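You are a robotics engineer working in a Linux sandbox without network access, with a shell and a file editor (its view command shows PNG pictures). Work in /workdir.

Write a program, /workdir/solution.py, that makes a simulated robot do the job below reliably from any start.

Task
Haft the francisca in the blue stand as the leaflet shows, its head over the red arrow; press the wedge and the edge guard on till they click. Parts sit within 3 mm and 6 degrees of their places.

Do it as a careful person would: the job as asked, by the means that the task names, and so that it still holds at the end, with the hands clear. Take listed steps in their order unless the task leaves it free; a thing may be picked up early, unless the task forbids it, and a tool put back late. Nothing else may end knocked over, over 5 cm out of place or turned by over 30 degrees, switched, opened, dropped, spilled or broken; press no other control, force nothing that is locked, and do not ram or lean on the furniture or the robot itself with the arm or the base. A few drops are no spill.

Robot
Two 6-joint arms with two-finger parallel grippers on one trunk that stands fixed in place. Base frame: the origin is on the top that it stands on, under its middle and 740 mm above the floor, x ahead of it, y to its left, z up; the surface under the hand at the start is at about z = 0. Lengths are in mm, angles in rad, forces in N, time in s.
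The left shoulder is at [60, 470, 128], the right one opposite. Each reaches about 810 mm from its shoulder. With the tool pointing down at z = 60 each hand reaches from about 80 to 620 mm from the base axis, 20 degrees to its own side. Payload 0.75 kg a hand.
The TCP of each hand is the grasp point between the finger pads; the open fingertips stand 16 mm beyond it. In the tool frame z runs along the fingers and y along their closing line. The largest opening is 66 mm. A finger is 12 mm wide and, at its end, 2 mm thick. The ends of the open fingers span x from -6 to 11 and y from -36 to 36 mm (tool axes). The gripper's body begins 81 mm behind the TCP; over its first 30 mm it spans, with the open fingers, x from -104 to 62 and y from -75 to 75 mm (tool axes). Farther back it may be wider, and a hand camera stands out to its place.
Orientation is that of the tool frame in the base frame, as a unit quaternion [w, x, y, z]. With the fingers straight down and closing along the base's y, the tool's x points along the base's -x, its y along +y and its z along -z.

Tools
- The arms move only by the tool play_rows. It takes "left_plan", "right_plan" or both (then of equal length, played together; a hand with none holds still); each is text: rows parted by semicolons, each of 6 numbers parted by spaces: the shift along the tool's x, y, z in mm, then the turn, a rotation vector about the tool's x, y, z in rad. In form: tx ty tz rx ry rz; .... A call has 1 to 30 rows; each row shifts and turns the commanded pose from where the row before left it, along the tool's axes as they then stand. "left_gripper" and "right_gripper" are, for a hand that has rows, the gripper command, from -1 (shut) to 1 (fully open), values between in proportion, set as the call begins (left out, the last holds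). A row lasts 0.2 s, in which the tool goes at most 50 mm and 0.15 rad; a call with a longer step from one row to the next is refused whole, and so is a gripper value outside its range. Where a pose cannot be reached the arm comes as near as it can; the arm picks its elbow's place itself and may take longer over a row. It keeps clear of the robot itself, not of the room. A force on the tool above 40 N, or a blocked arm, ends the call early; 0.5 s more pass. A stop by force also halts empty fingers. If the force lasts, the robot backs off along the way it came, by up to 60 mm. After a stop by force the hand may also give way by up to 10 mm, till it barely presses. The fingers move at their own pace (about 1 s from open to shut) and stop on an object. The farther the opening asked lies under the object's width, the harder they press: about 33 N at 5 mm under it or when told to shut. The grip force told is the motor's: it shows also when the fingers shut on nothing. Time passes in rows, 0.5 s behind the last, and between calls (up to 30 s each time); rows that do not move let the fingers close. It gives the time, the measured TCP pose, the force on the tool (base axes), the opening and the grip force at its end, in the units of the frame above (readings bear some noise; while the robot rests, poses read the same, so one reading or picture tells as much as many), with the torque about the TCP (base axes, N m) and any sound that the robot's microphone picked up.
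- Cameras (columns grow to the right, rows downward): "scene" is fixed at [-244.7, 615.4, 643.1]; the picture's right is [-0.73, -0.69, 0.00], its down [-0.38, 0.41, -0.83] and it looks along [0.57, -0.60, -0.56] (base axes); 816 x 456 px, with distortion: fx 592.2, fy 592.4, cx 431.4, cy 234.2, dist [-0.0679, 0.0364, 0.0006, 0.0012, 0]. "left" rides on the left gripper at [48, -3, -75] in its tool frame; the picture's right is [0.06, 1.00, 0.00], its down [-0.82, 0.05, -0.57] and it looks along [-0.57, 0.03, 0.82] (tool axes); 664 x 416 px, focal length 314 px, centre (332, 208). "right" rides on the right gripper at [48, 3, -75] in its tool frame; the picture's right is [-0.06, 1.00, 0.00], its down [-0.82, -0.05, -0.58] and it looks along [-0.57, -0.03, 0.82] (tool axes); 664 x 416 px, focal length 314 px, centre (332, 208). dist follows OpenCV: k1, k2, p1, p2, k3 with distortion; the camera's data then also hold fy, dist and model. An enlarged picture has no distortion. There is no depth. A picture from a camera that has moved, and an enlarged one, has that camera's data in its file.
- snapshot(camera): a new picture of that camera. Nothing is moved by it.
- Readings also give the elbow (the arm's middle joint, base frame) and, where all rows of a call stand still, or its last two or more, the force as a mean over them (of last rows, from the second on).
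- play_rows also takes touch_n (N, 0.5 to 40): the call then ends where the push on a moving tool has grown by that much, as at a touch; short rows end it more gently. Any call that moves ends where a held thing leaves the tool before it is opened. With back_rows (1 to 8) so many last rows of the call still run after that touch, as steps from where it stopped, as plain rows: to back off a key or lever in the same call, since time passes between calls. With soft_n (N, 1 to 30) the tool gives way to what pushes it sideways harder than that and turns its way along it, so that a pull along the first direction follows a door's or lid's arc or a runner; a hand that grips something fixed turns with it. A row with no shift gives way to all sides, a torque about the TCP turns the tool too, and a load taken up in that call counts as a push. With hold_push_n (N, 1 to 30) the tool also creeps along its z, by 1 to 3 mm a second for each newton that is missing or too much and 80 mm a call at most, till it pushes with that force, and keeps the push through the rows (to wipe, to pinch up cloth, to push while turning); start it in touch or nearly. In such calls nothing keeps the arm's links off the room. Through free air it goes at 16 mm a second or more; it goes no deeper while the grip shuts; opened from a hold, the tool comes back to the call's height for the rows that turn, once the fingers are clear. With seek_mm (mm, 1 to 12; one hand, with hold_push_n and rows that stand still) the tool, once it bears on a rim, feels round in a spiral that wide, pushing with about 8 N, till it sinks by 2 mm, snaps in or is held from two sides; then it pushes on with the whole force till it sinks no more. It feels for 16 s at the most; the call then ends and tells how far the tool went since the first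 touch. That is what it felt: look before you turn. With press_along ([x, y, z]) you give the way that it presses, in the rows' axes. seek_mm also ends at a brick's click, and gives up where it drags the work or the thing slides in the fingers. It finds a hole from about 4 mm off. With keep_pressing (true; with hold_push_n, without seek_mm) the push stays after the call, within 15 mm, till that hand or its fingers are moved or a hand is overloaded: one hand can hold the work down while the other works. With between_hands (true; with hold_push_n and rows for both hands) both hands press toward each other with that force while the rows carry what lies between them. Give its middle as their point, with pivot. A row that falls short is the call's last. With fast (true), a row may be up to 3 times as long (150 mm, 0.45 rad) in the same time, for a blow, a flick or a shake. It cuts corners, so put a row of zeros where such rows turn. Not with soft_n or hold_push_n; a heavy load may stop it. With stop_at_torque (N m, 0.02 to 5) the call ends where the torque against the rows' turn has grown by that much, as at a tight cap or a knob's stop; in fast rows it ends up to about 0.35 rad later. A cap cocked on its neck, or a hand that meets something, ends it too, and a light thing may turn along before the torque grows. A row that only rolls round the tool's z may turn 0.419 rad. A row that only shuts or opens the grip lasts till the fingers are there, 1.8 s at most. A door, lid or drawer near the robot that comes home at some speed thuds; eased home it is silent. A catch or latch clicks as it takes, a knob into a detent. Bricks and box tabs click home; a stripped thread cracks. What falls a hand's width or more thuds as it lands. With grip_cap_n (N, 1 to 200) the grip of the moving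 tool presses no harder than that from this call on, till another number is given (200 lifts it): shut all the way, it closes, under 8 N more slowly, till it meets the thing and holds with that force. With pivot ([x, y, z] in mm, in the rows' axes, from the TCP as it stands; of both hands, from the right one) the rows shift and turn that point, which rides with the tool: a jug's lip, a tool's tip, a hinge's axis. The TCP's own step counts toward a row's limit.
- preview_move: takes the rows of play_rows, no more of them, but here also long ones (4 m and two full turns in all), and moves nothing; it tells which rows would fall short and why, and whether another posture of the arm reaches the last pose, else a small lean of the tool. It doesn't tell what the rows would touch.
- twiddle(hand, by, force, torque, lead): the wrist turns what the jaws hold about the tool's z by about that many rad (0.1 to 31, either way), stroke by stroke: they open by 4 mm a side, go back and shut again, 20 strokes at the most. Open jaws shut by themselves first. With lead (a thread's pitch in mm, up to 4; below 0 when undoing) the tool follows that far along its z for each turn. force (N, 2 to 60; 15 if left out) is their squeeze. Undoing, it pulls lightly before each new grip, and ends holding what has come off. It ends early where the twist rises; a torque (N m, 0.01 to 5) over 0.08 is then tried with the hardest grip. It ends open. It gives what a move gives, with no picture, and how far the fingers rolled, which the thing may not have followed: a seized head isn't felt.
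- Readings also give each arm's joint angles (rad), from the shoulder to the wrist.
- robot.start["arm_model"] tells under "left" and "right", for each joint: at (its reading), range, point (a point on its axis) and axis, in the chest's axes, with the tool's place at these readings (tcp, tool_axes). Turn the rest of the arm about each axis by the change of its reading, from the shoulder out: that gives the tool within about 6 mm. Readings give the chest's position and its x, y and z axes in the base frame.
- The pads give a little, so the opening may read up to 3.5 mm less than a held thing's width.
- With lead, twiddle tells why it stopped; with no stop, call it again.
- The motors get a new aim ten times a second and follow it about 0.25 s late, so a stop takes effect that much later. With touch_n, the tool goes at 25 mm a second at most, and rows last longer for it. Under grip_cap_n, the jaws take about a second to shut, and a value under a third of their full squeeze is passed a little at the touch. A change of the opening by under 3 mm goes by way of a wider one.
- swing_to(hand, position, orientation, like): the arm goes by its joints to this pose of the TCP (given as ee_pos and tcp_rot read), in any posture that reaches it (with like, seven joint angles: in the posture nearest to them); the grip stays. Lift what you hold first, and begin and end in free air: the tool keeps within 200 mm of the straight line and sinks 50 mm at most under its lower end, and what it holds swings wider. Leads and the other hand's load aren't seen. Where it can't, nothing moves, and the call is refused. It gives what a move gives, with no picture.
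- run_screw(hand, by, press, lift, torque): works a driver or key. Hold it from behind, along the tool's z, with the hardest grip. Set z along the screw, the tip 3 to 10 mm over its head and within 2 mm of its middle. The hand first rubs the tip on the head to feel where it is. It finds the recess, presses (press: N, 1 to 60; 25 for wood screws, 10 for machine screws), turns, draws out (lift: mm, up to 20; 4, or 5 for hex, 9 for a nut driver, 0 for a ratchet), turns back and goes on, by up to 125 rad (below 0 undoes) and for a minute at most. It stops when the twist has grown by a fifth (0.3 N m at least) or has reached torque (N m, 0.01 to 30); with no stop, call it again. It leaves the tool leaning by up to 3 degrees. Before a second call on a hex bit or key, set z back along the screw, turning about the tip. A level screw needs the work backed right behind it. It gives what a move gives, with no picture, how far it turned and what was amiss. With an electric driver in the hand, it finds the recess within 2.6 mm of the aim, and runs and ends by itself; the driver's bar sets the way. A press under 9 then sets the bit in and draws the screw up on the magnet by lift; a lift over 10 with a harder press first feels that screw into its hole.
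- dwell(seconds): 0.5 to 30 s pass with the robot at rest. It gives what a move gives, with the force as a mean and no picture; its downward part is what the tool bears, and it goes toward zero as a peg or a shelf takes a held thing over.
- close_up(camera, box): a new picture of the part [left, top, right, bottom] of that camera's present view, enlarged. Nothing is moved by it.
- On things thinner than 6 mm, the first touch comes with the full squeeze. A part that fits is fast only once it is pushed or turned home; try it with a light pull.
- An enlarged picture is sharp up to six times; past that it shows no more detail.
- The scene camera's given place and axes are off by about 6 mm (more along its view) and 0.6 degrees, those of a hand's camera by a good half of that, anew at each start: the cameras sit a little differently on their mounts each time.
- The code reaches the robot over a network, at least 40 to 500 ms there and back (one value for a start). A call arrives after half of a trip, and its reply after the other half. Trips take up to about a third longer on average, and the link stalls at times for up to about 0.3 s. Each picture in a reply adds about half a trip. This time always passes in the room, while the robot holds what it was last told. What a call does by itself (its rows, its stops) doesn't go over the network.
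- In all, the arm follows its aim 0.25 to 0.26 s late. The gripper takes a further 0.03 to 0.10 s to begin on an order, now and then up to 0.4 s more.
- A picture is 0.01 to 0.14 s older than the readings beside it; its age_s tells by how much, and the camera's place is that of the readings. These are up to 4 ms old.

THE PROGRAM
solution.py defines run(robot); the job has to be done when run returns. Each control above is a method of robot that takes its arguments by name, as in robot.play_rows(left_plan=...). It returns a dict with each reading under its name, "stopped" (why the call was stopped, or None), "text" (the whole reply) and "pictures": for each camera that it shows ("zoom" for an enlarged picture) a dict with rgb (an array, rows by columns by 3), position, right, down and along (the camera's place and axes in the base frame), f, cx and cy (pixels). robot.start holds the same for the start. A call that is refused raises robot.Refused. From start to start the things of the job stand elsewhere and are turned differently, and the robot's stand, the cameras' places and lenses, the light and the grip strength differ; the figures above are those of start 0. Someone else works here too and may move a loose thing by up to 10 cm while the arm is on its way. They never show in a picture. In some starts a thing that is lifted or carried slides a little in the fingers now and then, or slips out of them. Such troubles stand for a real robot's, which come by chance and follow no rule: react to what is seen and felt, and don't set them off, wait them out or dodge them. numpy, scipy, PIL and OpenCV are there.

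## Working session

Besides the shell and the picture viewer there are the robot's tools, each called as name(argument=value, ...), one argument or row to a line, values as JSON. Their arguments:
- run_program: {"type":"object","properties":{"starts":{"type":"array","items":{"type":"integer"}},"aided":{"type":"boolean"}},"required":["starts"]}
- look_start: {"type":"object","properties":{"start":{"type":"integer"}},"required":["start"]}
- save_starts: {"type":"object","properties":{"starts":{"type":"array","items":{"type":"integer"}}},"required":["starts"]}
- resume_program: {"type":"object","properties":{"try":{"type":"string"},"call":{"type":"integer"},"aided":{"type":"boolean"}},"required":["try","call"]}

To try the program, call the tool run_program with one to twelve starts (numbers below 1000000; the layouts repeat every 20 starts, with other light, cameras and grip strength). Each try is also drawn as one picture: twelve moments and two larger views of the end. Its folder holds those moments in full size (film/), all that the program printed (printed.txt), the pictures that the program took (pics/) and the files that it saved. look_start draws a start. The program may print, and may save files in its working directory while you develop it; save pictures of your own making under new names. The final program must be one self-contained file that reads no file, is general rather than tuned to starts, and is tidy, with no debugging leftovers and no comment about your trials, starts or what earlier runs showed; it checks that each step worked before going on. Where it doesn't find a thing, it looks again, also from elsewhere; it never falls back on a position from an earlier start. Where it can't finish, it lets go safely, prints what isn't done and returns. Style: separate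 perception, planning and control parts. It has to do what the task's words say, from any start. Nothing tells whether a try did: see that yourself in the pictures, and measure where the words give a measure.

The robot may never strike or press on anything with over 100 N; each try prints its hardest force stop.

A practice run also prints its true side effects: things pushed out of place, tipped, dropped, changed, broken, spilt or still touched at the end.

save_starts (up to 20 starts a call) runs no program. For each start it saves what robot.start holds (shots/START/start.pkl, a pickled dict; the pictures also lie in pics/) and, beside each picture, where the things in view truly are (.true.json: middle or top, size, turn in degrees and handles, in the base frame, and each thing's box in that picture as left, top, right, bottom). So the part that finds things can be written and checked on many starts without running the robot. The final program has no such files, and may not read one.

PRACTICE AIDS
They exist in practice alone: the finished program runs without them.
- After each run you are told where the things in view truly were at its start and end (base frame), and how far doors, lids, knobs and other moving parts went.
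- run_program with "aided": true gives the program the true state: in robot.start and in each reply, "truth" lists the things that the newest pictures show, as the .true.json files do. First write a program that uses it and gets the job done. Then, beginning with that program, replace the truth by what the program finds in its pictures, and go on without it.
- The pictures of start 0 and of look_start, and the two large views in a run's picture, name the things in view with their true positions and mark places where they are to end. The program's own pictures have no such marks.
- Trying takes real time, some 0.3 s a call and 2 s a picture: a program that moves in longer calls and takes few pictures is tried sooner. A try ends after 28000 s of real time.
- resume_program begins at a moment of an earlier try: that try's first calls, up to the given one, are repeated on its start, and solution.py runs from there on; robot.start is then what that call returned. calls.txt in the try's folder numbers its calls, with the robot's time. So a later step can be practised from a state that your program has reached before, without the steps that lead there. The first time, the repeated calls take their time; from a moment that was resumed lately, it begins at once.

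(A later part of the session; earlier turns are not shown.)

View /workdir/pics/a.png

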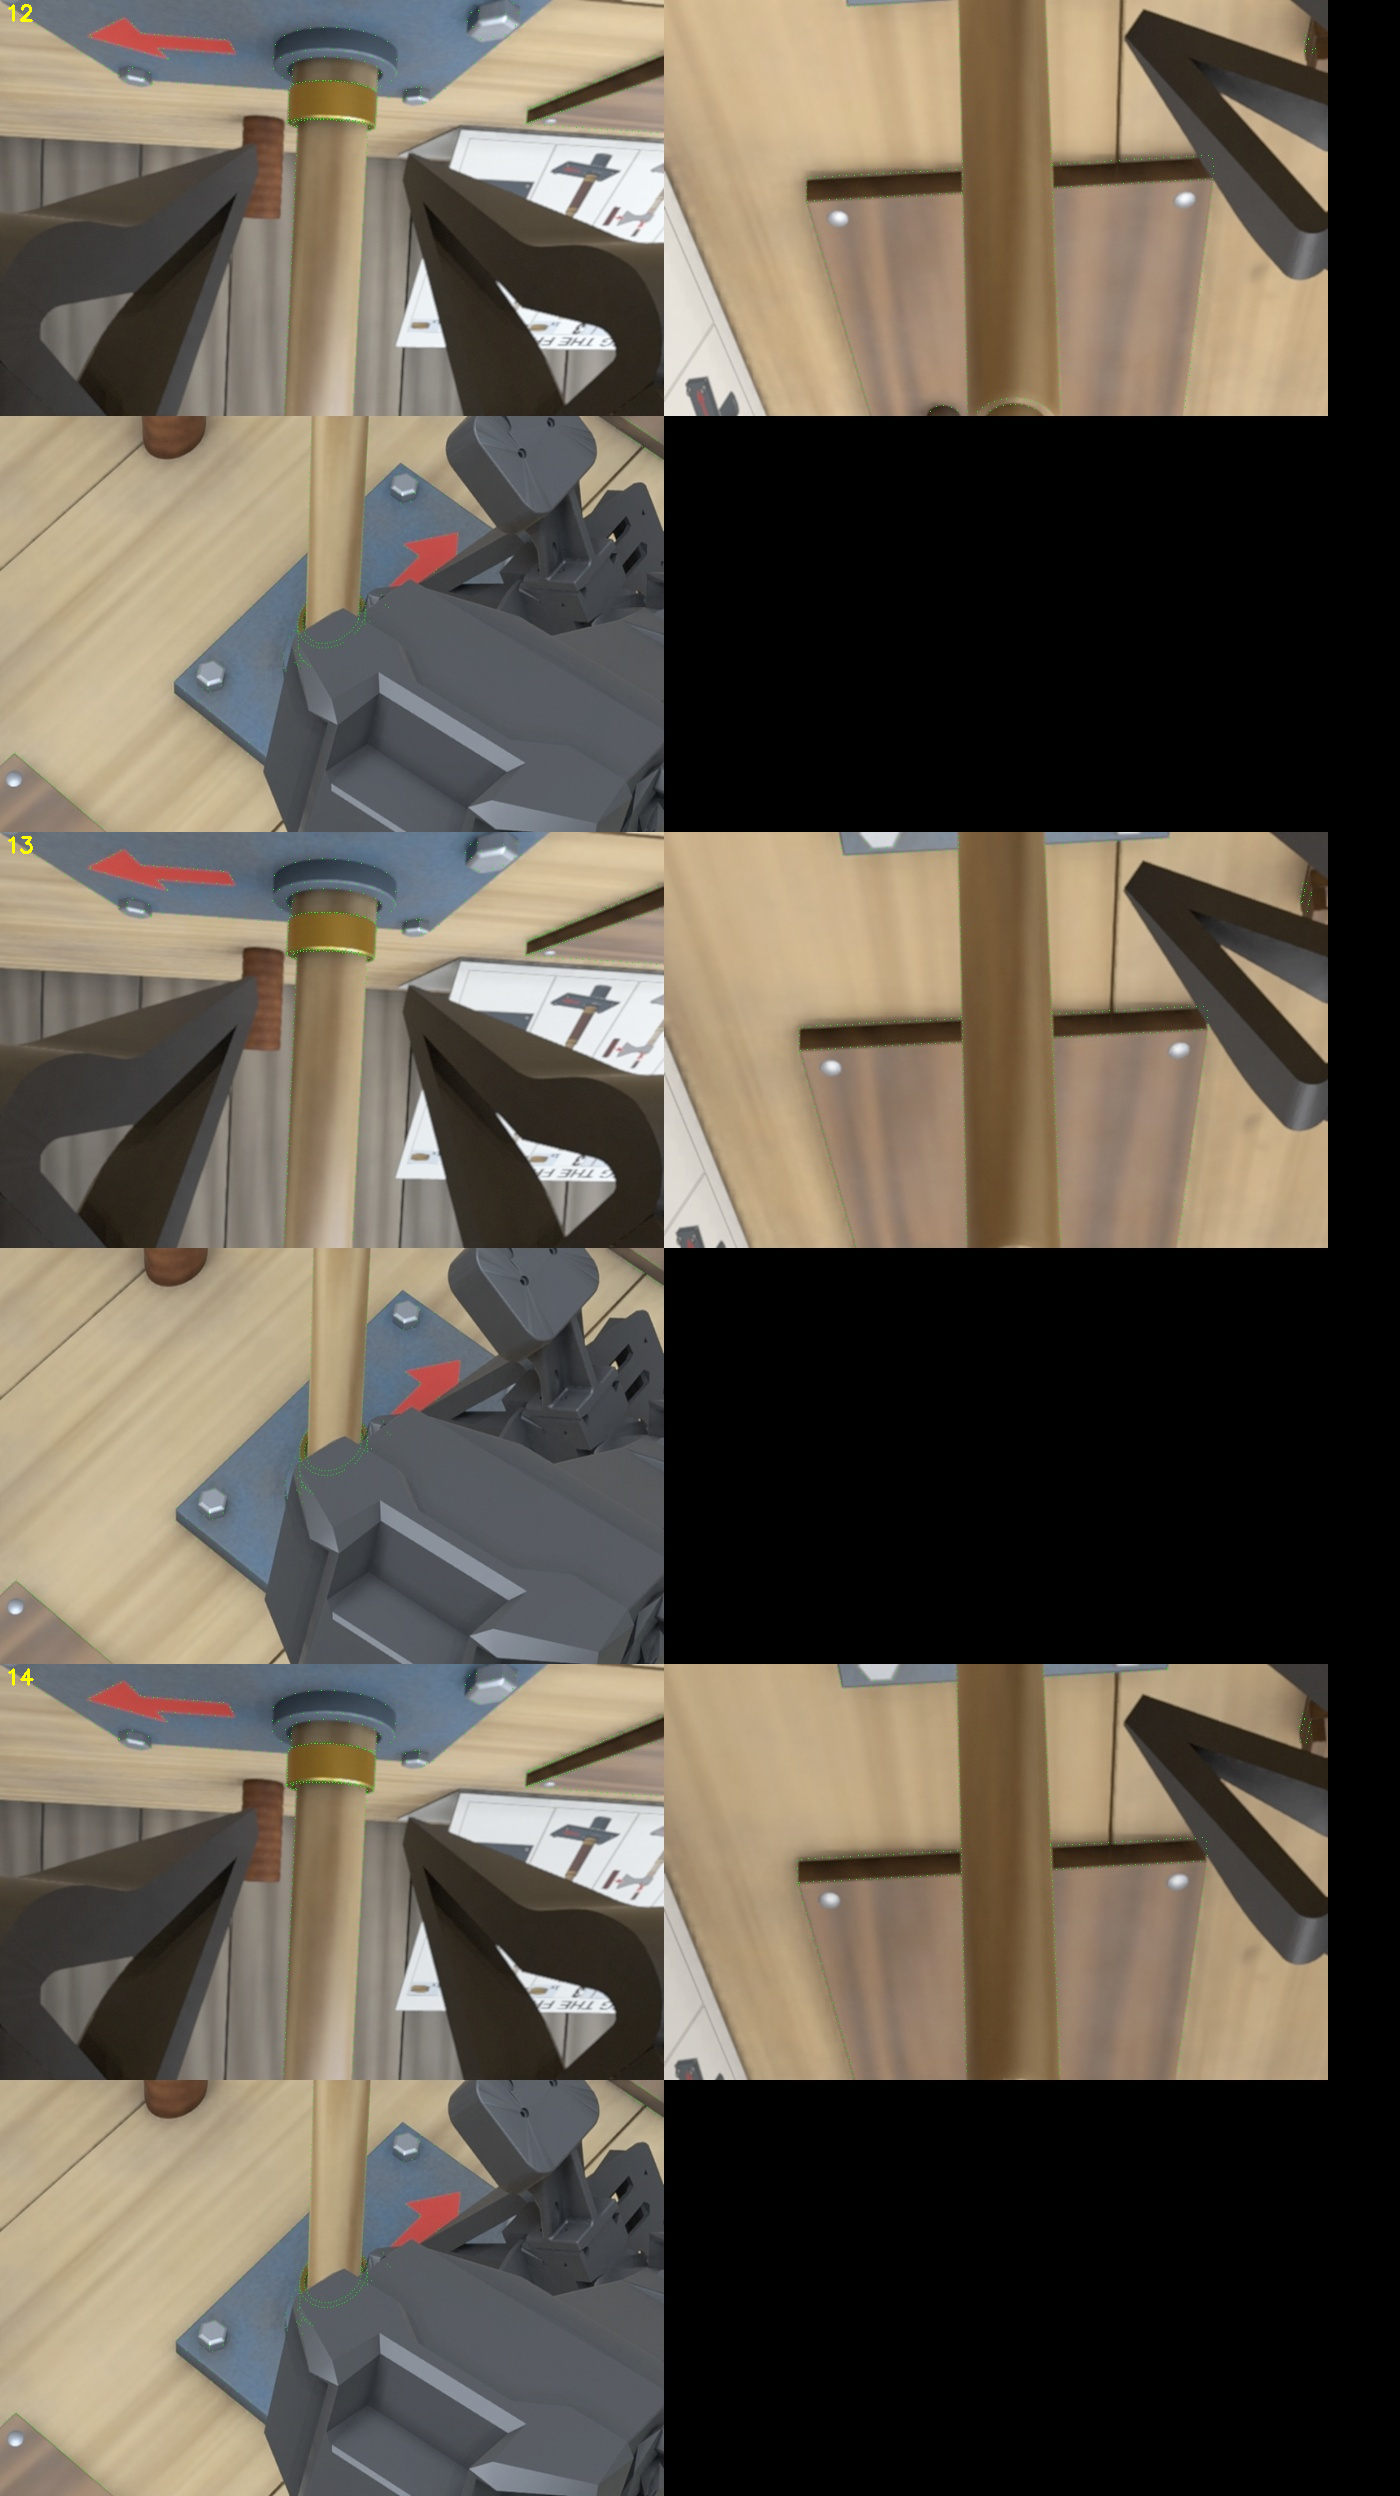

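```bash
cd /workdir/dev; cat rj.py; grep -n "STATE" /workdir/runs/055_start257/dev.txt; cat src/e_world.py src/f_eyes.py
```

```text
"""replays a job from a saved state with the recorded replies"""
from dv import *
import lib,collections
class Stop(BaseException): pass
class Fake:
    class Refused(Exception): pass
    def __init__(s,L,n,lens,upto): s.L,s.n,s.upto=L,n,upto; s.start={'pictures':lens}
    def __getattr__(s,name):
        def f(**k):
            if s.n>=s.upto: raise Stop
            s.n+=1; m,kk,d=s.L[s.n]
            if m!=name: print('diverged at',s.n,m,name); raise Stop
            s.last=d; return withrgb(d)
        return f
def job(run,st,upto):
    run=glob.glob(f'/workdir/runs/{run}*')[0]
    k,n,w,samples,prep,arms,lens=pickle.load(open(f'{run}/state{int(st):02d}.pkl','rb')); r=Fake(readlog(run+'/log.pkl'),n,lens,upto)
    for p in w.parts: p.mesh=MESHES[p.kind]
    w.keep_outs=WIDE_KEEP_OUTS; w.walls=[x.moved(w.stand.t) for x in WALLS]; j=Job.__new__(Job); j.world=w; j.eyes=Eyes(r,w); j.eyes.samples=samples; j.arms={h:Arm(r,w,h) for h in HANDS}; j.prepared=prep
    for h,a in j.arms.items(): a.joints,a.aim,a.aim_known=arms[h]
    j.survey=Survey(w,j.eyes,j.arms); j.survey.calibrated=True; j.troubles=collections.Counter(); j.planner=Planner(w)
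    j.survey.earlier={}; j.r=r
    return j
def go(j):
    try:
        while True: j.advance()
    except Stop: pass
2:STATE 1 call 3
52:STATE 2 call 73
93:STATE 3 call 128
158:STATE 4 call 193
222:STATE 5 call 256
287:STATE 6 call 320
350:STATE 7 call 384


# ======================================================================================
# What is known of the robot and the room
# ======================================================================================

class Calibration:
    """How a hand truly stands for its joint readings: a Kalman filter on its offsets.

    The state holds six joint offsets, the offset of the arm's base, that of the tool,
    and an offset of the tool that holds only near the posture at which it was seen.
    """

    SPREAD = np.r_[np.array([1.0, 1.0, 1.0, 2.5, 2.0, 3.0]) * DEG,
                   [6.0] * 3, [0.4 * DEG] * 3, [0.4] * 3, [0.3 * DEG] * 3, [0.8] * 3, [0.25 * DEG] * 3]

    def __init__(self, side):
        self.side, self.mean, self.cov = side, np.zeros(24), np.diag(self.SPREAD ** 2)

    def frames(self):
        shoulder = pose(SHOULDER[self.side])
        return step(shoulder, self.mean[6:12]) @ inv(shoulder), step(pose(), self.mean[12:18] + self.mean[18:])

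    def tool(self, q):
        base, tool = self.frames()
        return base @ forward(self.side, q + self.mean[:6]) @ tool

    def joints(self, t):
        base, tool = self.frames()
        return inverse(self.side, inv(base) @ t @ inv(tool)) - self.mean[:6]

    def slopes(self, q):
        t = self.tool(q)
        base = np.eye(6)
        base[:3, 3:] = cross(np.eye(3), t[:3, 3] - SHOULDER[self.side]).T
        own = np.kron(np.eye(2), t[:3, :3].T)
        return np.hstack([own @ jacobian(self.side, q + self.mean[:6]), own @ base, np.eye(6), np.eye(6)])

    def node(self, node, q):
        """Sets a node to the tool's pose, with its uncertainty."""
        slopes = self.slopes(q)
        node.t = node.prior = self.tool(q)
        node.info = np.linalg.inv(slopes @ self.cov @ slopes.T)

    def learn(self, node, q, covariance):
        """Takes over what a fit has made of the tool's node."""
        gain = self.cov @ self.slopes(q).T @ node.info
        self.mean = self.mean + gain @ gap(node.prior, node.t)
        self.cov = self.cov - gain @ (np.linalg.inv(node.info) - covariance) @ gain.T
        self.node(node, q)

    def travel(self, way, spread=1.0):
        """Lets the local offset fade over a way of the joints (rad)."""
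        keep = np.r_[np.ones(18), np.full(6, np.exp(-way / 0.6))]
        self.mean = self.mean * keep
        self.cov = self.cov * np.outer(keep, keep) + np.diag((1 - keep ** 2) * (spread * self.SPREAD) ** 2)


class ArmState:
    """An arm as it stands now: joint readings, true tool pose, opening, and what it holds."""

    def __init__(self, side, reading, picture):
        self.side, self.calibration, self.held, self.q = side, Calibration(side), None, None
        self.node, self.fingers = Node(pose()), [Node(pose()), Node(pose())]
        self.links = [Node(pose()), Node(pose()), self.node]
        self.tips = [Body(mesh, self.node, finger) for mesh, finger in zip(FINGER_TIPS, self.fingers)]
        self.roots = [Body(mesh, self.node, finger) for mesh, finger in zip(FINGER_ROOTS, self.fingers)]
        self.bodies = [Body(mesh, link) for mesh, link in zip(LINK_MESHES, self.links)]
        self.update(reading)
        self.told_mount = inv(forward(side, self.q)) @ camera_pose(picture)
        self.mount = Node(self.told_mount, 3, 0.3)

    def update(self, reading):
        w, x, y, z = reading[self.side + "_tcp_rot"]
        self.width = float(reading[self.side + "_gripper_width"])
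        self.force = np.array(reading[self.side + "_force"], float)
        self.move(pose(reading[self.side + "_ee_pos"], Rotation.from_quat([x, y, z, w]).as_matrix()))

    def move(self, told):
        q = inverse(self.side, told)
        if self.q is not None:
            self.calibration.travel(np.abs(q - self.q).max(), 2.5 if self.held and self.held.kind == "head" else 1.0)
        self.q = q
        self.calibration.node(self.node, q)
        self.links[0].t, self.links[1].t, _ = arm_frames(self.side, self.posture)
        for finger, sign in zip(self.fingers, (1, -1)):
            finger.t = pose((0, sign * self.width / 2, 0))

    @property
    def t(self):
        return self.node.t

    @property
    def doubt(self):
        """The spread (rad) of the tool's orientation."""
        return np.sqrt(np.diag(np.linalg.inv(self.node.info))[3:].max())

    @property
    def posture(self):
        """The joint angles at which a flawless arm would have its tool where this one's is."""
        return inverse(self.side, self.t)

    def solids(self):
        return arm_solids(self.side, self.t, self.width)

    def hold(self, part):
        """Takes a part to be between the pads, where it can slide and swivel but hardly turn otherwise."""
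        part.put(part.t, [self.node])
        part.node.expect(part.node.t, 2, [0.8, 4, 0.8], PAD)
        self.held = part

    def let_go(self):
        self.held.put(self.held.t)
        self.held = None


def arm_solids(side, tool, opening):
    half = opening / 2 + 24
    fingers = [Solid(-26, 32, -half, half, -81, -30), Solid(-12, 16, -half + 6, half - 6, -30, 16)]
    frames = (*arm_frames(side, inverse(side, tool))[:2], tool, tool)
    return [solid.moved(t) for t, solids in zip(frames, LINK_SOLIDS + (fingers,)) for solid in solids]


class Part(Body):
    """One of the things to be put together. Its pose hangs from the room, a hand or the part that carries it."""

    def __init__(self, kind, base, home, gates, out=Z):
        """Its seat is the pose home on a base, entered against out through openings at the distances in gates."""
        self.kind, self.node = kind, Node(pose())
        super().__init__(MESHES[kind], self.node)
        self.base, self.home, self.gates, self.out = base, home, gates, out
        self.paint, self.moves, self.failed_picks = self.mesh.paint[0], 0, []
        self.known = self.examined = self.fitted = False

    def put(self, t, parents=(), mm=1.0, deg=1.0):
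        """Sets the part's pose in the room, from now on riding with the parents."""
        self.chain, self.known = [*parents, self.node], True
        self.node.t = inv(chain_pose(parents)) @ t
        self.node.expect(self.node.t, mm, deg)

    def trade_places(self, other):
        """Swaps all that is known of where two like parts lie."""
        for name in ("node", "chain", "examined", "moves", "failed_picks"):
            mine, theirs = getattr(self, name), getattr(other, name)
            setattr(self, name, theirs)
            setattr(other, name, mine)

    def solids(self, t=None):
        return [solid.moved(self.t if t is None else t) for solid in SOLIDS[self.kind]]

    def seat(self, short=0.0):
        """The part's pose this far short of its seat, on its base as that stands or is going to."""
        pending = isinstance(self.base, Part) and not self.base.fitted
        return (self.base.seat() if pending else self.base.t) @ shifted(self.home, short * self.out)

    def twist(self):
        """How far the part is turned from its seat about its own z."""
        return gap(self.seat(), self.t)[5]

    def doubt_twist(self, deg):
        """Sets the prior's spread for the part's turn about its own z."""
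        covariance = np.linalg.inv(self.node.info)
        covariance[5], covariance[:, 5], covariance[5, 5] = 0, 0, (deg * DEG) ** 2
        self.node.info = np.linalg.inv(covariance)

    def relabel(self, symmetry):
        self.node.t = self.node.t @ symmetry
        self.node.prior = self.node.prior @ symmetry
        axes = np.kron(np.eye(2), symmetry[:3, :3])
        self.node.info = axes.T @ self.node.info @ axes

    def mount(self):
        """Takes the part to sit on its base, with the play that it has there."""
        self.put(self.seat(), self.base.chain)
        tilt = 0.8 if self.kind in ("haft", *CLICKING) else 2.0
        self.node.expect(self.node.t, 0.7 + 1.5 * self.out, [tilt, tilt, 0.8 if self.kind in CLICKING else 3])

    def accept(self):
        """Takes the part to be fitted. How an oval is turned shows too poorly from the side to be measured anew."""
        self.fitted = True
        if self.kind in OVALS:
            self.doubt_twist(0.7)
            self.node.prior = self.node.prior @ pose(rot=rot_z(self.twist()))


def assembly(stand):
    """The parts in the leaflet's order."""
    def on_haft(kind, z, levels):
        return Part(kind, haft, pose((0, 0, z)), [level - z - MESHES[kind].low[2] for level in levels])
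    haft = Part("haft", stand, pose((0, 0, -44), rot_z(-np.pi / 2)), [60.0])
    sleeves = [on_haft(kind, z, (HAFT_TIP, HAFT_SHOULDER)) for kind, z in (("ring", 75), ("grip", 127), ("ring", 179))]
    collar, head, wedge = (on_haft(kind, z, [HAFT_TIP]) for kind, z in (("collar", 249.5), ("head", 263.5), ("wedge", 287)))
    return [haft, *sleeves, collar, head, wedge, Part("guard", head, pose((116, 0, 39), rot_y(np.pi / 2)), [19.0], X)]


class World:
    def __init__(self, reading, pictures):
        self.arms = {side: ArmState(side, reading, pictures[side]) for side in HANDS}
        self.scene = Node(camera_pose(pictures["scene"]), 10, 0.8)
        self.stand, self.leaflet, self.unknown, self.sounds = Node(pose()), None, [], []
        self.fixtures = [Body(mesh, self.stand) for mesh in FIXTURES.values()]
        self.trunk, self.keep_outs, self.walls = Body(TRUNK_MESH), WIDE_KEEP_OUTS, []
        self.parts = assembly(self.fixtures[0])

    def update(self, reading):
        for arm in self.arms.values():
            arm.update(reading)

    def known_parts(self, but=()):
        return [part for part in self.parts if part.known and part not in but]

    def fitted_parts(self):
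        return [part for part in self.parts if part.fitted]

    def bodies(self):
        return self.known_parts() + self.fixtures

    def explained(self, view, paint):
        """The known things that could be taken in a view for a part of this paint, or hide it."""
        alike = {RED: [Body(ARROW, self.stand)], WALNUT: self.fixtures[1:], STEEL: view.blockers}
        return self.known_parts() + alike.get(paint, [])

    def fixture_solids(self):
        return [solid.moved(self.stand.t) for solid in FIXTURE_SOLIDS]

    def fixed_solids(self):
        leaflet = [solid.moved(self.leaflet.t) for solid in LEAFLET_SOLIDS] if self.leaflet else []
        return [TABLE, *self.walls, *TRUNK, *ARM_BASES, *self.keep_outs, *leaflet, *self.fixture_solids()]

    def ground(self, points):
        """The height of the table or fixture under each point."""
        heights = np.zeros(len(points))
        for solid in self.fixture_solids():
            top = solid.t[2, 3] + solid.half[2]
            heights = np.maximum(heights, top * (solid.distance(points * [1, 1, 0] + (top - 1) * Z) < 0))
        return heights

    def solids(self, but=()):
        return self.fixed_solids() + self.unknown + [s for part in self.known_parts(but) for s in part.solids()]

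    def blockers(self, camera):
        """What may stand in a camera's sight, other than the things of the job."""
        found = [self.trunk] + ([self.leaflet] if self.leaflet else [])
        for side, arm in self.arms.items():
            found += arm.tips + arm.roots + (arm.bodies[:2] if side == camera else arm.bodies)
        return found


def camera_pose(picture):
    u, _, v = np.linalg.svd(np.c_[picture["right"], picture["down"], picture["along"]])
    return pose(picture["position"], u @ v)


# ======================================================================================
# Perception: taking pictures and measuring in them
# ======================================================================================

class Eyes:
    """Takes pictures, and keeps the table's colour as each camera sees it."""

    SPOTS = spread(0, 500, -440, 440, 0, 26, 45)

    def __init__(self, robot, world):
        self.robot, self.world, self.samples = robot, world, {camera: np.zeros((0, 3)) for camera in (*HANDS, "scene")}

    def chain(self, camera):
        arm = self.world.arms.get(camera)
        return [arm.node, arm.mount] if arm else [self.world.scene]

    def view(self, camera, picture=None):
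        picture = picture or self.robot.snapshot(camera=camera)["pictures"][camera]
        arm = self.world.arms.get(camera)
        if arm:
            arm.move(camera_pose(picture) @ inv(arm.told_mount))
        view = View(picture, self.chain(camera), self.world.blockers(camera))
        if len(self.samples[camera]) < 2500:
            spots = self.SPOTS[self.world.ground(self.SPOTS) == 0]
            u, v = np.rint(view.project(spots[view.shows(spots)])[0]).astype(int).T
            self.samples[camera] = np.vstack([self.samples[camera], colours(view.smooth[v, u])])
        view.table = np.median(self.samples[camera], 0) if len(self.samples[camera]) else np.zeros(3)
        return view

    def zoom(self, camera, points, border=15.0):
        """An enlarged view of these points with a border (mm) round them."""
        lens = self.robot.start["pictures"][camera]
        size = np.array(lens["rgb"].shape[1::-1])
        local = apply(inv(chain_pose(self.chain(camera))), points)
        pixels = local[:, :2] / np.maximum(local[:, 2:], 10) * lens["f"] + [lens["cx"], lens["cy"]]
        span = np.ptp(pixels, axis=0) + 2 * border * lens["f"] / max(local[:, 2].mean(), 10)
        half = size / 2 * np.clip((span / size).max(), 1 / 5, 1)
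        middle = np.clip((pixels.min(0) + pixels.max(0)) / 2, half, size - half)
        corners = [int(v) for v in (*(middle - half), *(middle + half))]
        return self.view(camera, self.robot.close_up(camera=camera, box=corners)["pictures"]["zoom"])

    def learn(self, fit):
        """Takes what a fit says of the hands into their calibration."""
        for arm in self.world.arms.values():
            if arm.node in fit.free:
                arm.calibration.learn(arm.node, arm.q, fit.covariance(arm.node))

    def find_mount(self, side, view):
        """Finds how a hand's camera sits from where its finger tips show."""
        arm = self.world.arms[side]
        shift, _, _ = best_shift(view, arm.tips, 30)
        arm.mount.t = step(arm.mount.t, np.r_[-shift / view.f * 80, 0, 0, 0, 0])
        Fit([view], arm.tips, [arm.mount], (4, 2, 1))

    def locate_hand(self, side, view):
        """Finds a hand's true pose from the fixtures in its camera's view, and tells whether that worked."""
        arm, fixtures = self.world.arms[side], self.world.fixtures
        doubt = arm.doubt
        for span in ([3 * doubt] if doubt > 0.6 * DEG else []) + [2 * DEG]:
            rolls = np.arange(-span, span, 1.5 * DEG) if span > 2 * DEG else [0.0]
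            shift, roll, _ = best_shift(view, fixtures, view.f * span * 1.1, rolls, self.world.known_parts())
            turn = view.t[:3, :3] @ [shift[1] / view.f, -shift[0] / view.f, -roll]
            arm.node.t = turned(arm.node.t, turn, view.t[:3, 3])
        fit = Fit([view], fixtures, [arm.node], (10, 5, 2.5, 1.5), self.world.known_parts())
        good = fit.support() > 0.45 and fit.seen() > 100
        if good:
            self.learn(fit)
        arm.calibration.node(arm.node, arm.q)
        return good

    def measure(self, views, bodies, nodes):
        """Fits the bodies, the fixtures and the first view's fingers, with these nodes and the cameras free to move."""
        cameras = list(dict.fromkeys(view.chain[0] for view in views))
        tips = [tip for arm in self.world.arms.values() if arm.node is cameras[0] and views[1:] for tip in arm.tips]
        return Fit(views, bodies + self.world.fixtures + tips, cameras + nodes, (5, 3, 1.5, 1), self.world.known_parts())


def blind_line(fit, views, part, bases, point, way):
    """The line, across a part's way in, along which the views do not tell how it stands to its bases; else None."""
    info, flat = 0.02 * np.eye(3), np.eye(3) - np.outer(way, way)
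    for view in views:
        if min(fit.found(view, [part], point, 120), fit.found(view, bases, point, 70)) > 25:
            sight = unit(point - view.t[:3, 3])
            info += np.eye(3) - np.outer(sight, sight)
    spreads, lines = np.linalg.eigh(flat @ np.linalg.inv(info) @ flat)
    return lines[:, -1] if spreads[-1] > 5 else None
```

```bash
cd /workdir/dev; cat src/n_job.py src/l_survey.py; cat full.py | head -150
```

```text
# ======================================================================================
# The job
# ======================================================================================

class Job:
    """Takes the parts in the leaflet's order, till all are fitted or the troubles are too many."""

    MOST_CARRIES, MOST_TROUBLES, MOST_REPEATS = 40, 20, 5

    def __init__(self, robot):
        reading = robot.dwell(seconds=1.0)
        pictures = {side: robot.snapshot(camera=side)["pictures"][side] for side in HANDS}
        self.world = world = World(reading, {**pictures, "scene": robot.start["pictures"]["scene"]})
        self.eyes, self.arms = Eyes(robot, world), {side: Arm(robot, world, side) for side in HANDS}
        self.survey, self.planner = Survey(world, self.eyes, self.arms), Planner(world)
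        self.prepared, self.troubles = False, collections.Counter()
        for side in HANDS:
            self.eyes.find_mount(side, self.eyes.view(side, pictures[side]))

    def pending(self):
        return [part for part in self.world.parts if not part.fitted]

    def attempt(self, action):
        """Does a step, and tells whether it worked. Whatever goes wrong, the robot must still be made safe."""
        try:
            action()
        except Exception as trouble:
            print("Trouble:", trouble)
            self.troubles[str(trouble)] += 1
            return False
        return True

    def next_carry(self):
        """At first the moves that clear the way for any part, then those for the part whose turn it is."""
        for part in [] if self.prepared else self.pending():
            self.planner.choose_ring(part)
            carry = self.planner.next_carry(part)
            if carry and carry.spot is not None:
                return carry
        self.prepared, part = True, self.pending()[0]
        self.planner.choose_ring(part)
        for self.world.keep_outs in (WIDE_KEEP_OUTS, TIGHT_KEEP_OUTS):
            carry = self.planner.next_carry(part)
            if carry:
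                return carry
        part.known = False
        raise Trouble("no hand can take the %s from where it lies" % part.kind)

    def advance(self):
        """Finds what is missing and does one carry, which ends with empty hands."""
        if not self.survey.calibrated:
            self.survey.explore()
        for part in self.pending():
            if not part.known:
                self.survey.find_again(part)
        carry = self.next_carry()
        self.survey.remember(carry.part)
        handler = Handler(self.world, self.eyes, self.arms, self.planner, carry)
        for action in (handler.run, handler.recover, handler.recover, handler.abandon):
            if self.attempt(action):
                break

    def assemble(self):
        for _ in range(self.MOST_CARRIES):
            counts = self.troubles.values()
            if not self.pending() or sum(counts) >= self.MOST_TROUBLES or max(counts, default=0) >= self.MOST_REPEATS:
                break
            self.attempt(self.advance)

    def finish(self):
        """Takes the hands away and tells what is left to do."""
        for side in HANDS:
            self.attempt(functools.partial(make_room, self.arms, side))
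        left = [part.kind for part in self.world.parts
                if not part.fitted or part.kind in ("haft", "head") and abs(part.twist()) > 6 * DEG]
        print("Not done: " + ", ".join(left) if left else "The francisca is hafted.")


def run(robot):
    job = Job(robot)
    job.assemble()
    job.finish()


class Survey:
    """Moves the cameras about till the fixtures and the missing parts are found."""

    def __init__(self, world, eyes, arms):
        self.world, self.eyes, self.arms = world, eyes, arms
        self.finder, self.coverage, self.calibrated, self.earlier = None, None, False, {}

    def find_fixtures(self):
        """Finds the stand and the leaflet with the scene camera, moving the arms out of its sight."""
        world, views = self.world, [self.eyes.view("scene").freeze(self.world.scene)]
        world.unknown = [UNSEEN_THINGS, UNSEEN_LEAFLET]
        for arm in self.arms.values():
            arm.anchor()
            arm.go(raised_tool(arm.state), 30.0)
        for place in PARKS:
            for arm in self.arms.values():
                arm.park(place)
            views.append(self.eyes.view("scene").freeze(world.scene))
            if find_stand(world, views) and find_leaflet(world, views):
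                world.scene.expect(world.scene.t, 1.5, 0.2)
                world.walls = [wall.moved(world.stand.t) for wall in WALLS]
                return
        raise Trouble("the stand or the leaflet is not to be seen")

    def explore(self):
        """Finds the fixtures, calibrates the hands on them, and finds the loose parts."""
        world = self.world
        self.find_fixtures()
        for part in world.parts:
            part.put(world.stand.t @ PLACES.get(part.kind, pose()), mm=[2, 2, 1], deg=4)
            part.known = part.examined = part.kind in PLACES
        self.begin(world.stand.t[:3, 3] - 30 * X, 600)
        for side, arm in self.arms.items():
            located = 0
            for tools in calibration_tools(arm.state, world.stand.t):
                with contextlib.suppress(Trouble):
                    located += self.look(side, tools[arm_clearance(side, inverse(side, tools), OPEN, arm.obstacles()) > 25])
            if not located:
                raise Trouble("the %s hand's camera does not find the stand" % side)
        self.calibrated = True
        self.search()

    def overview(self):
        """A view of the scene camera with both arms out of the way."""
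        for arm in self.arms.values():
            arm.park()
        return self.eyes.view("scene").freeze(self.world.scene)

    def remember(self, part):
        """Keeps a view from before a wooden part is first moved, since it would hardly show on wood if it fell."""
        if part.kind in ("haft", "wedge") and part.kind not in self.earlier:
            self.earlier[part.kind] = self.overview()

    def find_again(self, part):
        """Looks for a part that is not where it was thought to be, at first near there."""
        self.begin(part.t[:3, 3] * [1, 1, 0], 220)
        self.search()

    def begin(self, middle, radius):
        self.world.unknown = [UNSEEN_THINGS]
        self.finder, self.coverage = Finder(self.world, self.overview(), self.earlier), Coverage(self.world, middle, radius)

    def look(self, side, tools):
        """Takes a view from the first of the tool poses that can be reached, and enlarges what it brings up."""
        make_room(self.arms, side)
        self.arms[side].travel(*tools[:4])
        view, finder = self.eyes.view(side), self.finder
        located = self.eyes.locate_hand(side, view)
        if located or self.arms[side].state.doubt < 0.8 * DEG:
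            node = Node(view.t, 1.5, 0.4)
            finder.wide.append(view.freeze(node))
            self.coverage.mark(view, self.world.fixtures)
            for point, border in finder.wishes(view):
                close = [other for other in finder.close if other.inside(other.project(point)[0], 2.8 * border - 78)]
                if len(close) < 3 and all(other.chain != view.chain for other in close) and view.project(point)[1] < 520:
                    finder.close.append(self.eyes.zoom(side, point[None], border).freeze(node))
        return located

    def next_look(self, sighting):
        """A hand and its tool poses for a new view of a sighting, or else of the table where least is known."""
        found = []
        for side, arm in self.arms.items():
            solids = self.world.solids()
            if sighting:
                _, point, views = sighting
                tools = viewpoints(arm.state, [point], solids, point - views[-1].t[:3, 3], rise=0.45, ranges=(240, 300))
                found.append((len(tools), side, tools))
            else:
                tools, gain = self.coverage.tools(arm.state, solids)
                found.append((gain, side, tools))
        return max(found, key=first)[1:]

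    def search(self):
        world, missing, visited = self.world, self.finder.missing(), []
        for count in range(24):
            left = self.finder.solve()
            if not self.finder.missing():
                break
            if count in (6, 15):
                self.coverage = Coverage(world, world.stand.t[:3, 3], 900)
            left = [s for s in left if sum(np.linalg.norm(s[1] - point) < 30 for point in visited) < 2 and count % 3 < 2]
            visited += [point for _, point, _ in left[:1]]
            with contextlib.suppress(Trouble):
                self.look(*self.next_look(left[0] if left else None))
        else:
            raise Trouble("cannot find the " + " and the ".join(part.kind for part in self.finder.missing()))
        for part in missing:
            lay_flat(world, part)
        world.unknown, self.finder = [], None
"""dev runner: the real job with logging"""
from dv import *
import lib,traceback
LOG=None; N=[0]; T0=time.time(); LIMIT=1300
def log(*a): print(*a,file=LOG,flush=True)
def wrap(cls,name,before=None,after=None):
    f=getattr(cls,name)
    def g(self,*a,**k):
        ctx=before(self,*a,**k) if before else None
        r=f(self,*a,**k)
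        if after: after(self,r,ctx,*a,**k)
        return r
    setattr(cls,name,g)
def pic(name,views,bodies,w):
    ims=[overlay(v,bodies,w.known_parts()+w.fixtures,count=200) for v in views]; N[0]+=1
    ims=[cv2.resize(i,(664,416),interpolation=cv2.INTER_AREA) for i in ims]
    if len(ims)>2: ims=[np.vstack([a,b]) for a,b in zip(ims[:2],ims[2:]+[0*ims[0]])]
    cv2.imwrite('o%03d_%s.jpg'%(N[0],name),np.hstack(ims)[:,:,::-1]); return N[0]
def ms(c): a,b,t=c.miss(); return 'short %.1f off %.1f turn %.1f'%(a,b,t/DEG)
TR={}
def tr(r,p):
    """estimate less truth"""
    c=apply(p.t,p.mesh.middle); T=[t for t in r.last.get('truth',[]) if p.kind==t['name'].split()[-1]]
    if not T: return ''
    t=min(T,key=lambda t:np.linalg.norm(c-t['centre'])); y=np.arctan2(p.t[1,0],p.t[0,0])/DEG; tilt=angle_between(p.t[:3,2],Z*np.sign(p.t[2,2]))/DEG
    return 'E%s y%.0f t%.0f/%s'%((c-t['centre']).round(1),(y-t['yaw']+90)%180-90,tilt,t['tilt'])
def instrument(r):
    def m_after(e,f,ctx,views,bodies,nodes):
        if not nodes: return
        k=pic(bodies[0].kind,views,bodies+e.world.fixtures,e.world)
        log('   fit',k,*['%s %s %s'%(b.kind,np.array([f.support(b,v) for v in views]),tr(r,b)) for b,t in zip(bodies,ctx[0]) if not b.fitted or b is bodies[0].base],'L %.2f'%likeness(f,bodies[0],e.world.bodies()),'arm',*['%.1f/%.1f'%(distance(t,a.t)[0],distance(t,a.t)[1]/DEG) for a,t in zip(e.world.arms.values(),ctx[1]) if a.node in f.free])
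    wrap(Eyes,'measure',lambda e,v,b,n:([x.t for x in b],[a.t for a in e.world.arms.values()]),m_after)
    bl0=lib.blind_line
    def bl(fit,views,part,bases,point,way):
        x=bl0(fit,views,part,bases,point,way); log('   blind',x,[(round(fit.found(v,[part],point,120)),round(fit.found(v,bases,point,70))) for v in views]); return x
    lib.blind_line=bl
    wrap(Eyes,'locate_hand',lambda e,s,v:e.world.arms[s].t,lambda e,x,c,s,v:log('  locate',s,x,G(c,e.world.arms[s].t)))
    wrap(Finder,'identify',None,lambda f,x,c,paint,pt,v:log('  identify',paint,pt.round(),len(v),x))
    wrap(Survey,'search',None,lambda s,x,c:log(' found',*['\n    %s %s %s'%(p.kind,P(p.t),tr(r,p)) for p in s.world.parts if not p.fitted and p.kind not in PLACES],'stand',P(s.world.stand.t),'call',r.n))
    wrap(Arm,'travel',lambda a,*g:r.n,lambda a,x,c,*g:log('  travel',a.side,P(a.state.t).round(),'err %.1f'%min(distance(t,a.state.t)[0] for t in g),'call',r.n))
    def h_before(h):
        c=h.carry; log('CARRY',h.part.kind,h.side,'cost %.1f'%c.cost,'spot',None if c.spot is None else P(c.spot),'w %.0f open %.0f back %.0f'%(c.width,c.opening,c.back),'grasp',P(c.grasp),'call',r.n,'t',r.last.get('clock'))
    wrap(Handler,'run',h_before)
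    wrap(Handler,'take',lambda h:h.part.t@h.carry.grasp,lambda h,x,c:log('  take',G(c,h.arm.state.t),'width',h.arm.state.width))
    def ch(h,x,c,v): log('   hold',pic('hold',v,[h.part],h.world) if len(v)==1 else '',round(likeness(Fit(v,[h.part],[],(1.2,),h.world.bodies()),h.part,h.world.bodies()),2),G(c,h.part.t),h.arm.state.width,tr(r,h.part))
    wrap(Handler,'check_hold',lambda h,v:h.part.t,ch)
    wrap(Handler,'measure',None,lambda h,x,c,g:log('  measure gate',g,ms(h.carry),'lean %.0f'%(distance(pose(),h.carry.lean)[1]/DEG)))
    wrap(Handler,'advance',None,lambda h,x,c,e,s:log('  advance',e,x,ms(h.carry),h.arm.state.force))
    wrap(Handler,'work_loose',lambda h,s:ms(h.carry),lambda h,x,c,s:log('  LOOSE',c,'->',x,ms(h.carry)))
    wrap(Handler,'press',lambda h,*a:r.n,lambda h,x,c,*a:log('  press',r.n-c,ms(h.carry),h.arm.state.force,h.world.sounds))
    wrap(Handler,'inspect',None,lambda h,x,c:log('  inspect',x,ms(h.carry),'twists',np.array([p.twist()/DEG for p in h.world.fitted_parts()+[h.part]]).round(1)))
    wrap(Handler,'align',lambda h,g:r.n,lambda h,x,c,g:log('  aligned',r.n-c,ms(h.carry)))
    def adv(j):
        j.k=getattr(j,'k',0)+1
        if time.time()-T0>LIMIT: raise KeyboardInterrupt
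        pickle.dump((j.k,r.n,j.world,j.eyes.samples,j.prepared,{h:(a.joints,a.aim,a.aim_known) for h,a in j.arms.items()},r.start['pictures'] if 0 else {c:{**p,'rgb':np.zeros_like(p['rgb'])} for c,p in r.start['pictures'].items()}),open('state%02d.pkl'%j.k,'wb')); log('STATE',j.k,'call',r.n)
    wrap(Job,'advance',adv)
    def att(j,action):
        def f():
            try: action()
            except Trouble: raise
            except Exception: log(traceback.format_exc()); print('EXC'); raise
        return att0(j,f)
    att0=Job.attempt; Job.attempt=att
    tinit=Trouble.__init__
    def ti(self,*a): log('  !! TROUBLE',*a,'call',r.n); Exception.__init__(self,*a)
    Trouble.__init__=ti
def forced_drops(r):
    lay=layout_of(r.start['truth']) if r.start.get('truth') else -1; plan=json.load(open('/workdir/dev/drop.json')) if os.path.exists('/workdir/dev/drop.json') else {}
    todo=list(plan.get(str(lay),[])); log('cwd',os.getcwd(),'layout',lay,'drops',todo); travel=Arm.travel
    def tv(a,*goals):
        held=a.state.held
        hit=[d for d in todo if held and d[0]==held.kind]
        if not hit: return travel(a,*goals)
        todo.remove(hit[0]); q=a.route(goals[0]); n=int(len(q)*hit[0][1])
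        if n>1: a.follow(forward(a.side,q[1:n+1]),22.)
        log('  FORCED DROP',held.kind,P(held.t)); a.grip(a.state.width+14); a.robot.dwell(seconds=0.5); a.grip(0)
        raise Trouble('the %s was let fall'%held.kind)
    Arm.travel=tv
def forced_misses(r):
    lay=layout_of(r.start['truth']) if r.start.get('truth') else -1; plan=json.load(open('/workdir/dev/miss.json')) if os.path.exists('/workdir/dev/miss.json') else {}
    todo=list(plan.get(str(lay),[])); align=Handler.align
    def al(h,gate):
        align(h,gate); p=h.part
        hit=[d for d in todo if d[0]==p.kind]
        if not hit: return
        todo.remove(hit[0]); t=shifted(p.t,-np.array(hit[0][1],float)); p.node.t=inv(h.arm.state.t)@t; h.carry.grasp=inv(p.node.t)
        log('  FORCED MISS',hit[0]); h.arm.go(h.carry.tool(gate+7),5.0)
    Handler.align=al
def main(robot):
    global LOG,T0
    T0=time.time()
    os.system('cp -r /workdir/dev/src src'); LOG=open('dev.txt','w'); r=Rec(robot); instrument(r); forced_drops(r); forced_misses(r); t0=time.time(); c0=time.process_time()
    resume=open('/workdir/dev/resume.txt').read().strip() if os.path.exists('/workdir/dev/resume.txt') else ''
    try:
        if resume:
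            k,n,w,samples,prep,arms,lens=pickle.load(open(resume,'rb')); r.n=n; r.start=dict(r.start,pictures=lens)
            w.keep_outs=WIDE_KEEP_OUTS; w.walls=[x.moved(w.stand.t) for x in WALLS]; j=Job.__new__(Job); j.k=k-1; j.world=w; j.eyes=Eyes(r,w); j.eyes.samples=samples; j.arms={h:Arm(r,w,h) for h in HANDS}; j.prepared=prep
            for h,a in j.arms.items(): a.joints,a.aim,a.aim_known=arms[h]
            j.survey=Survey(w,j.eyes,j.arms); j.survey.calibrated=True; j.troubles=collections.Counter(); j.planner=Planner(w)
            lib.Job=lambda robot:j
        lib.run(r)
    except BaseException: traceback.print_exc(file=sys.stdout)
    print('calls',r.n,'real',round(time.time()-t0),'cpu',round(time.process_time()-c0))
```

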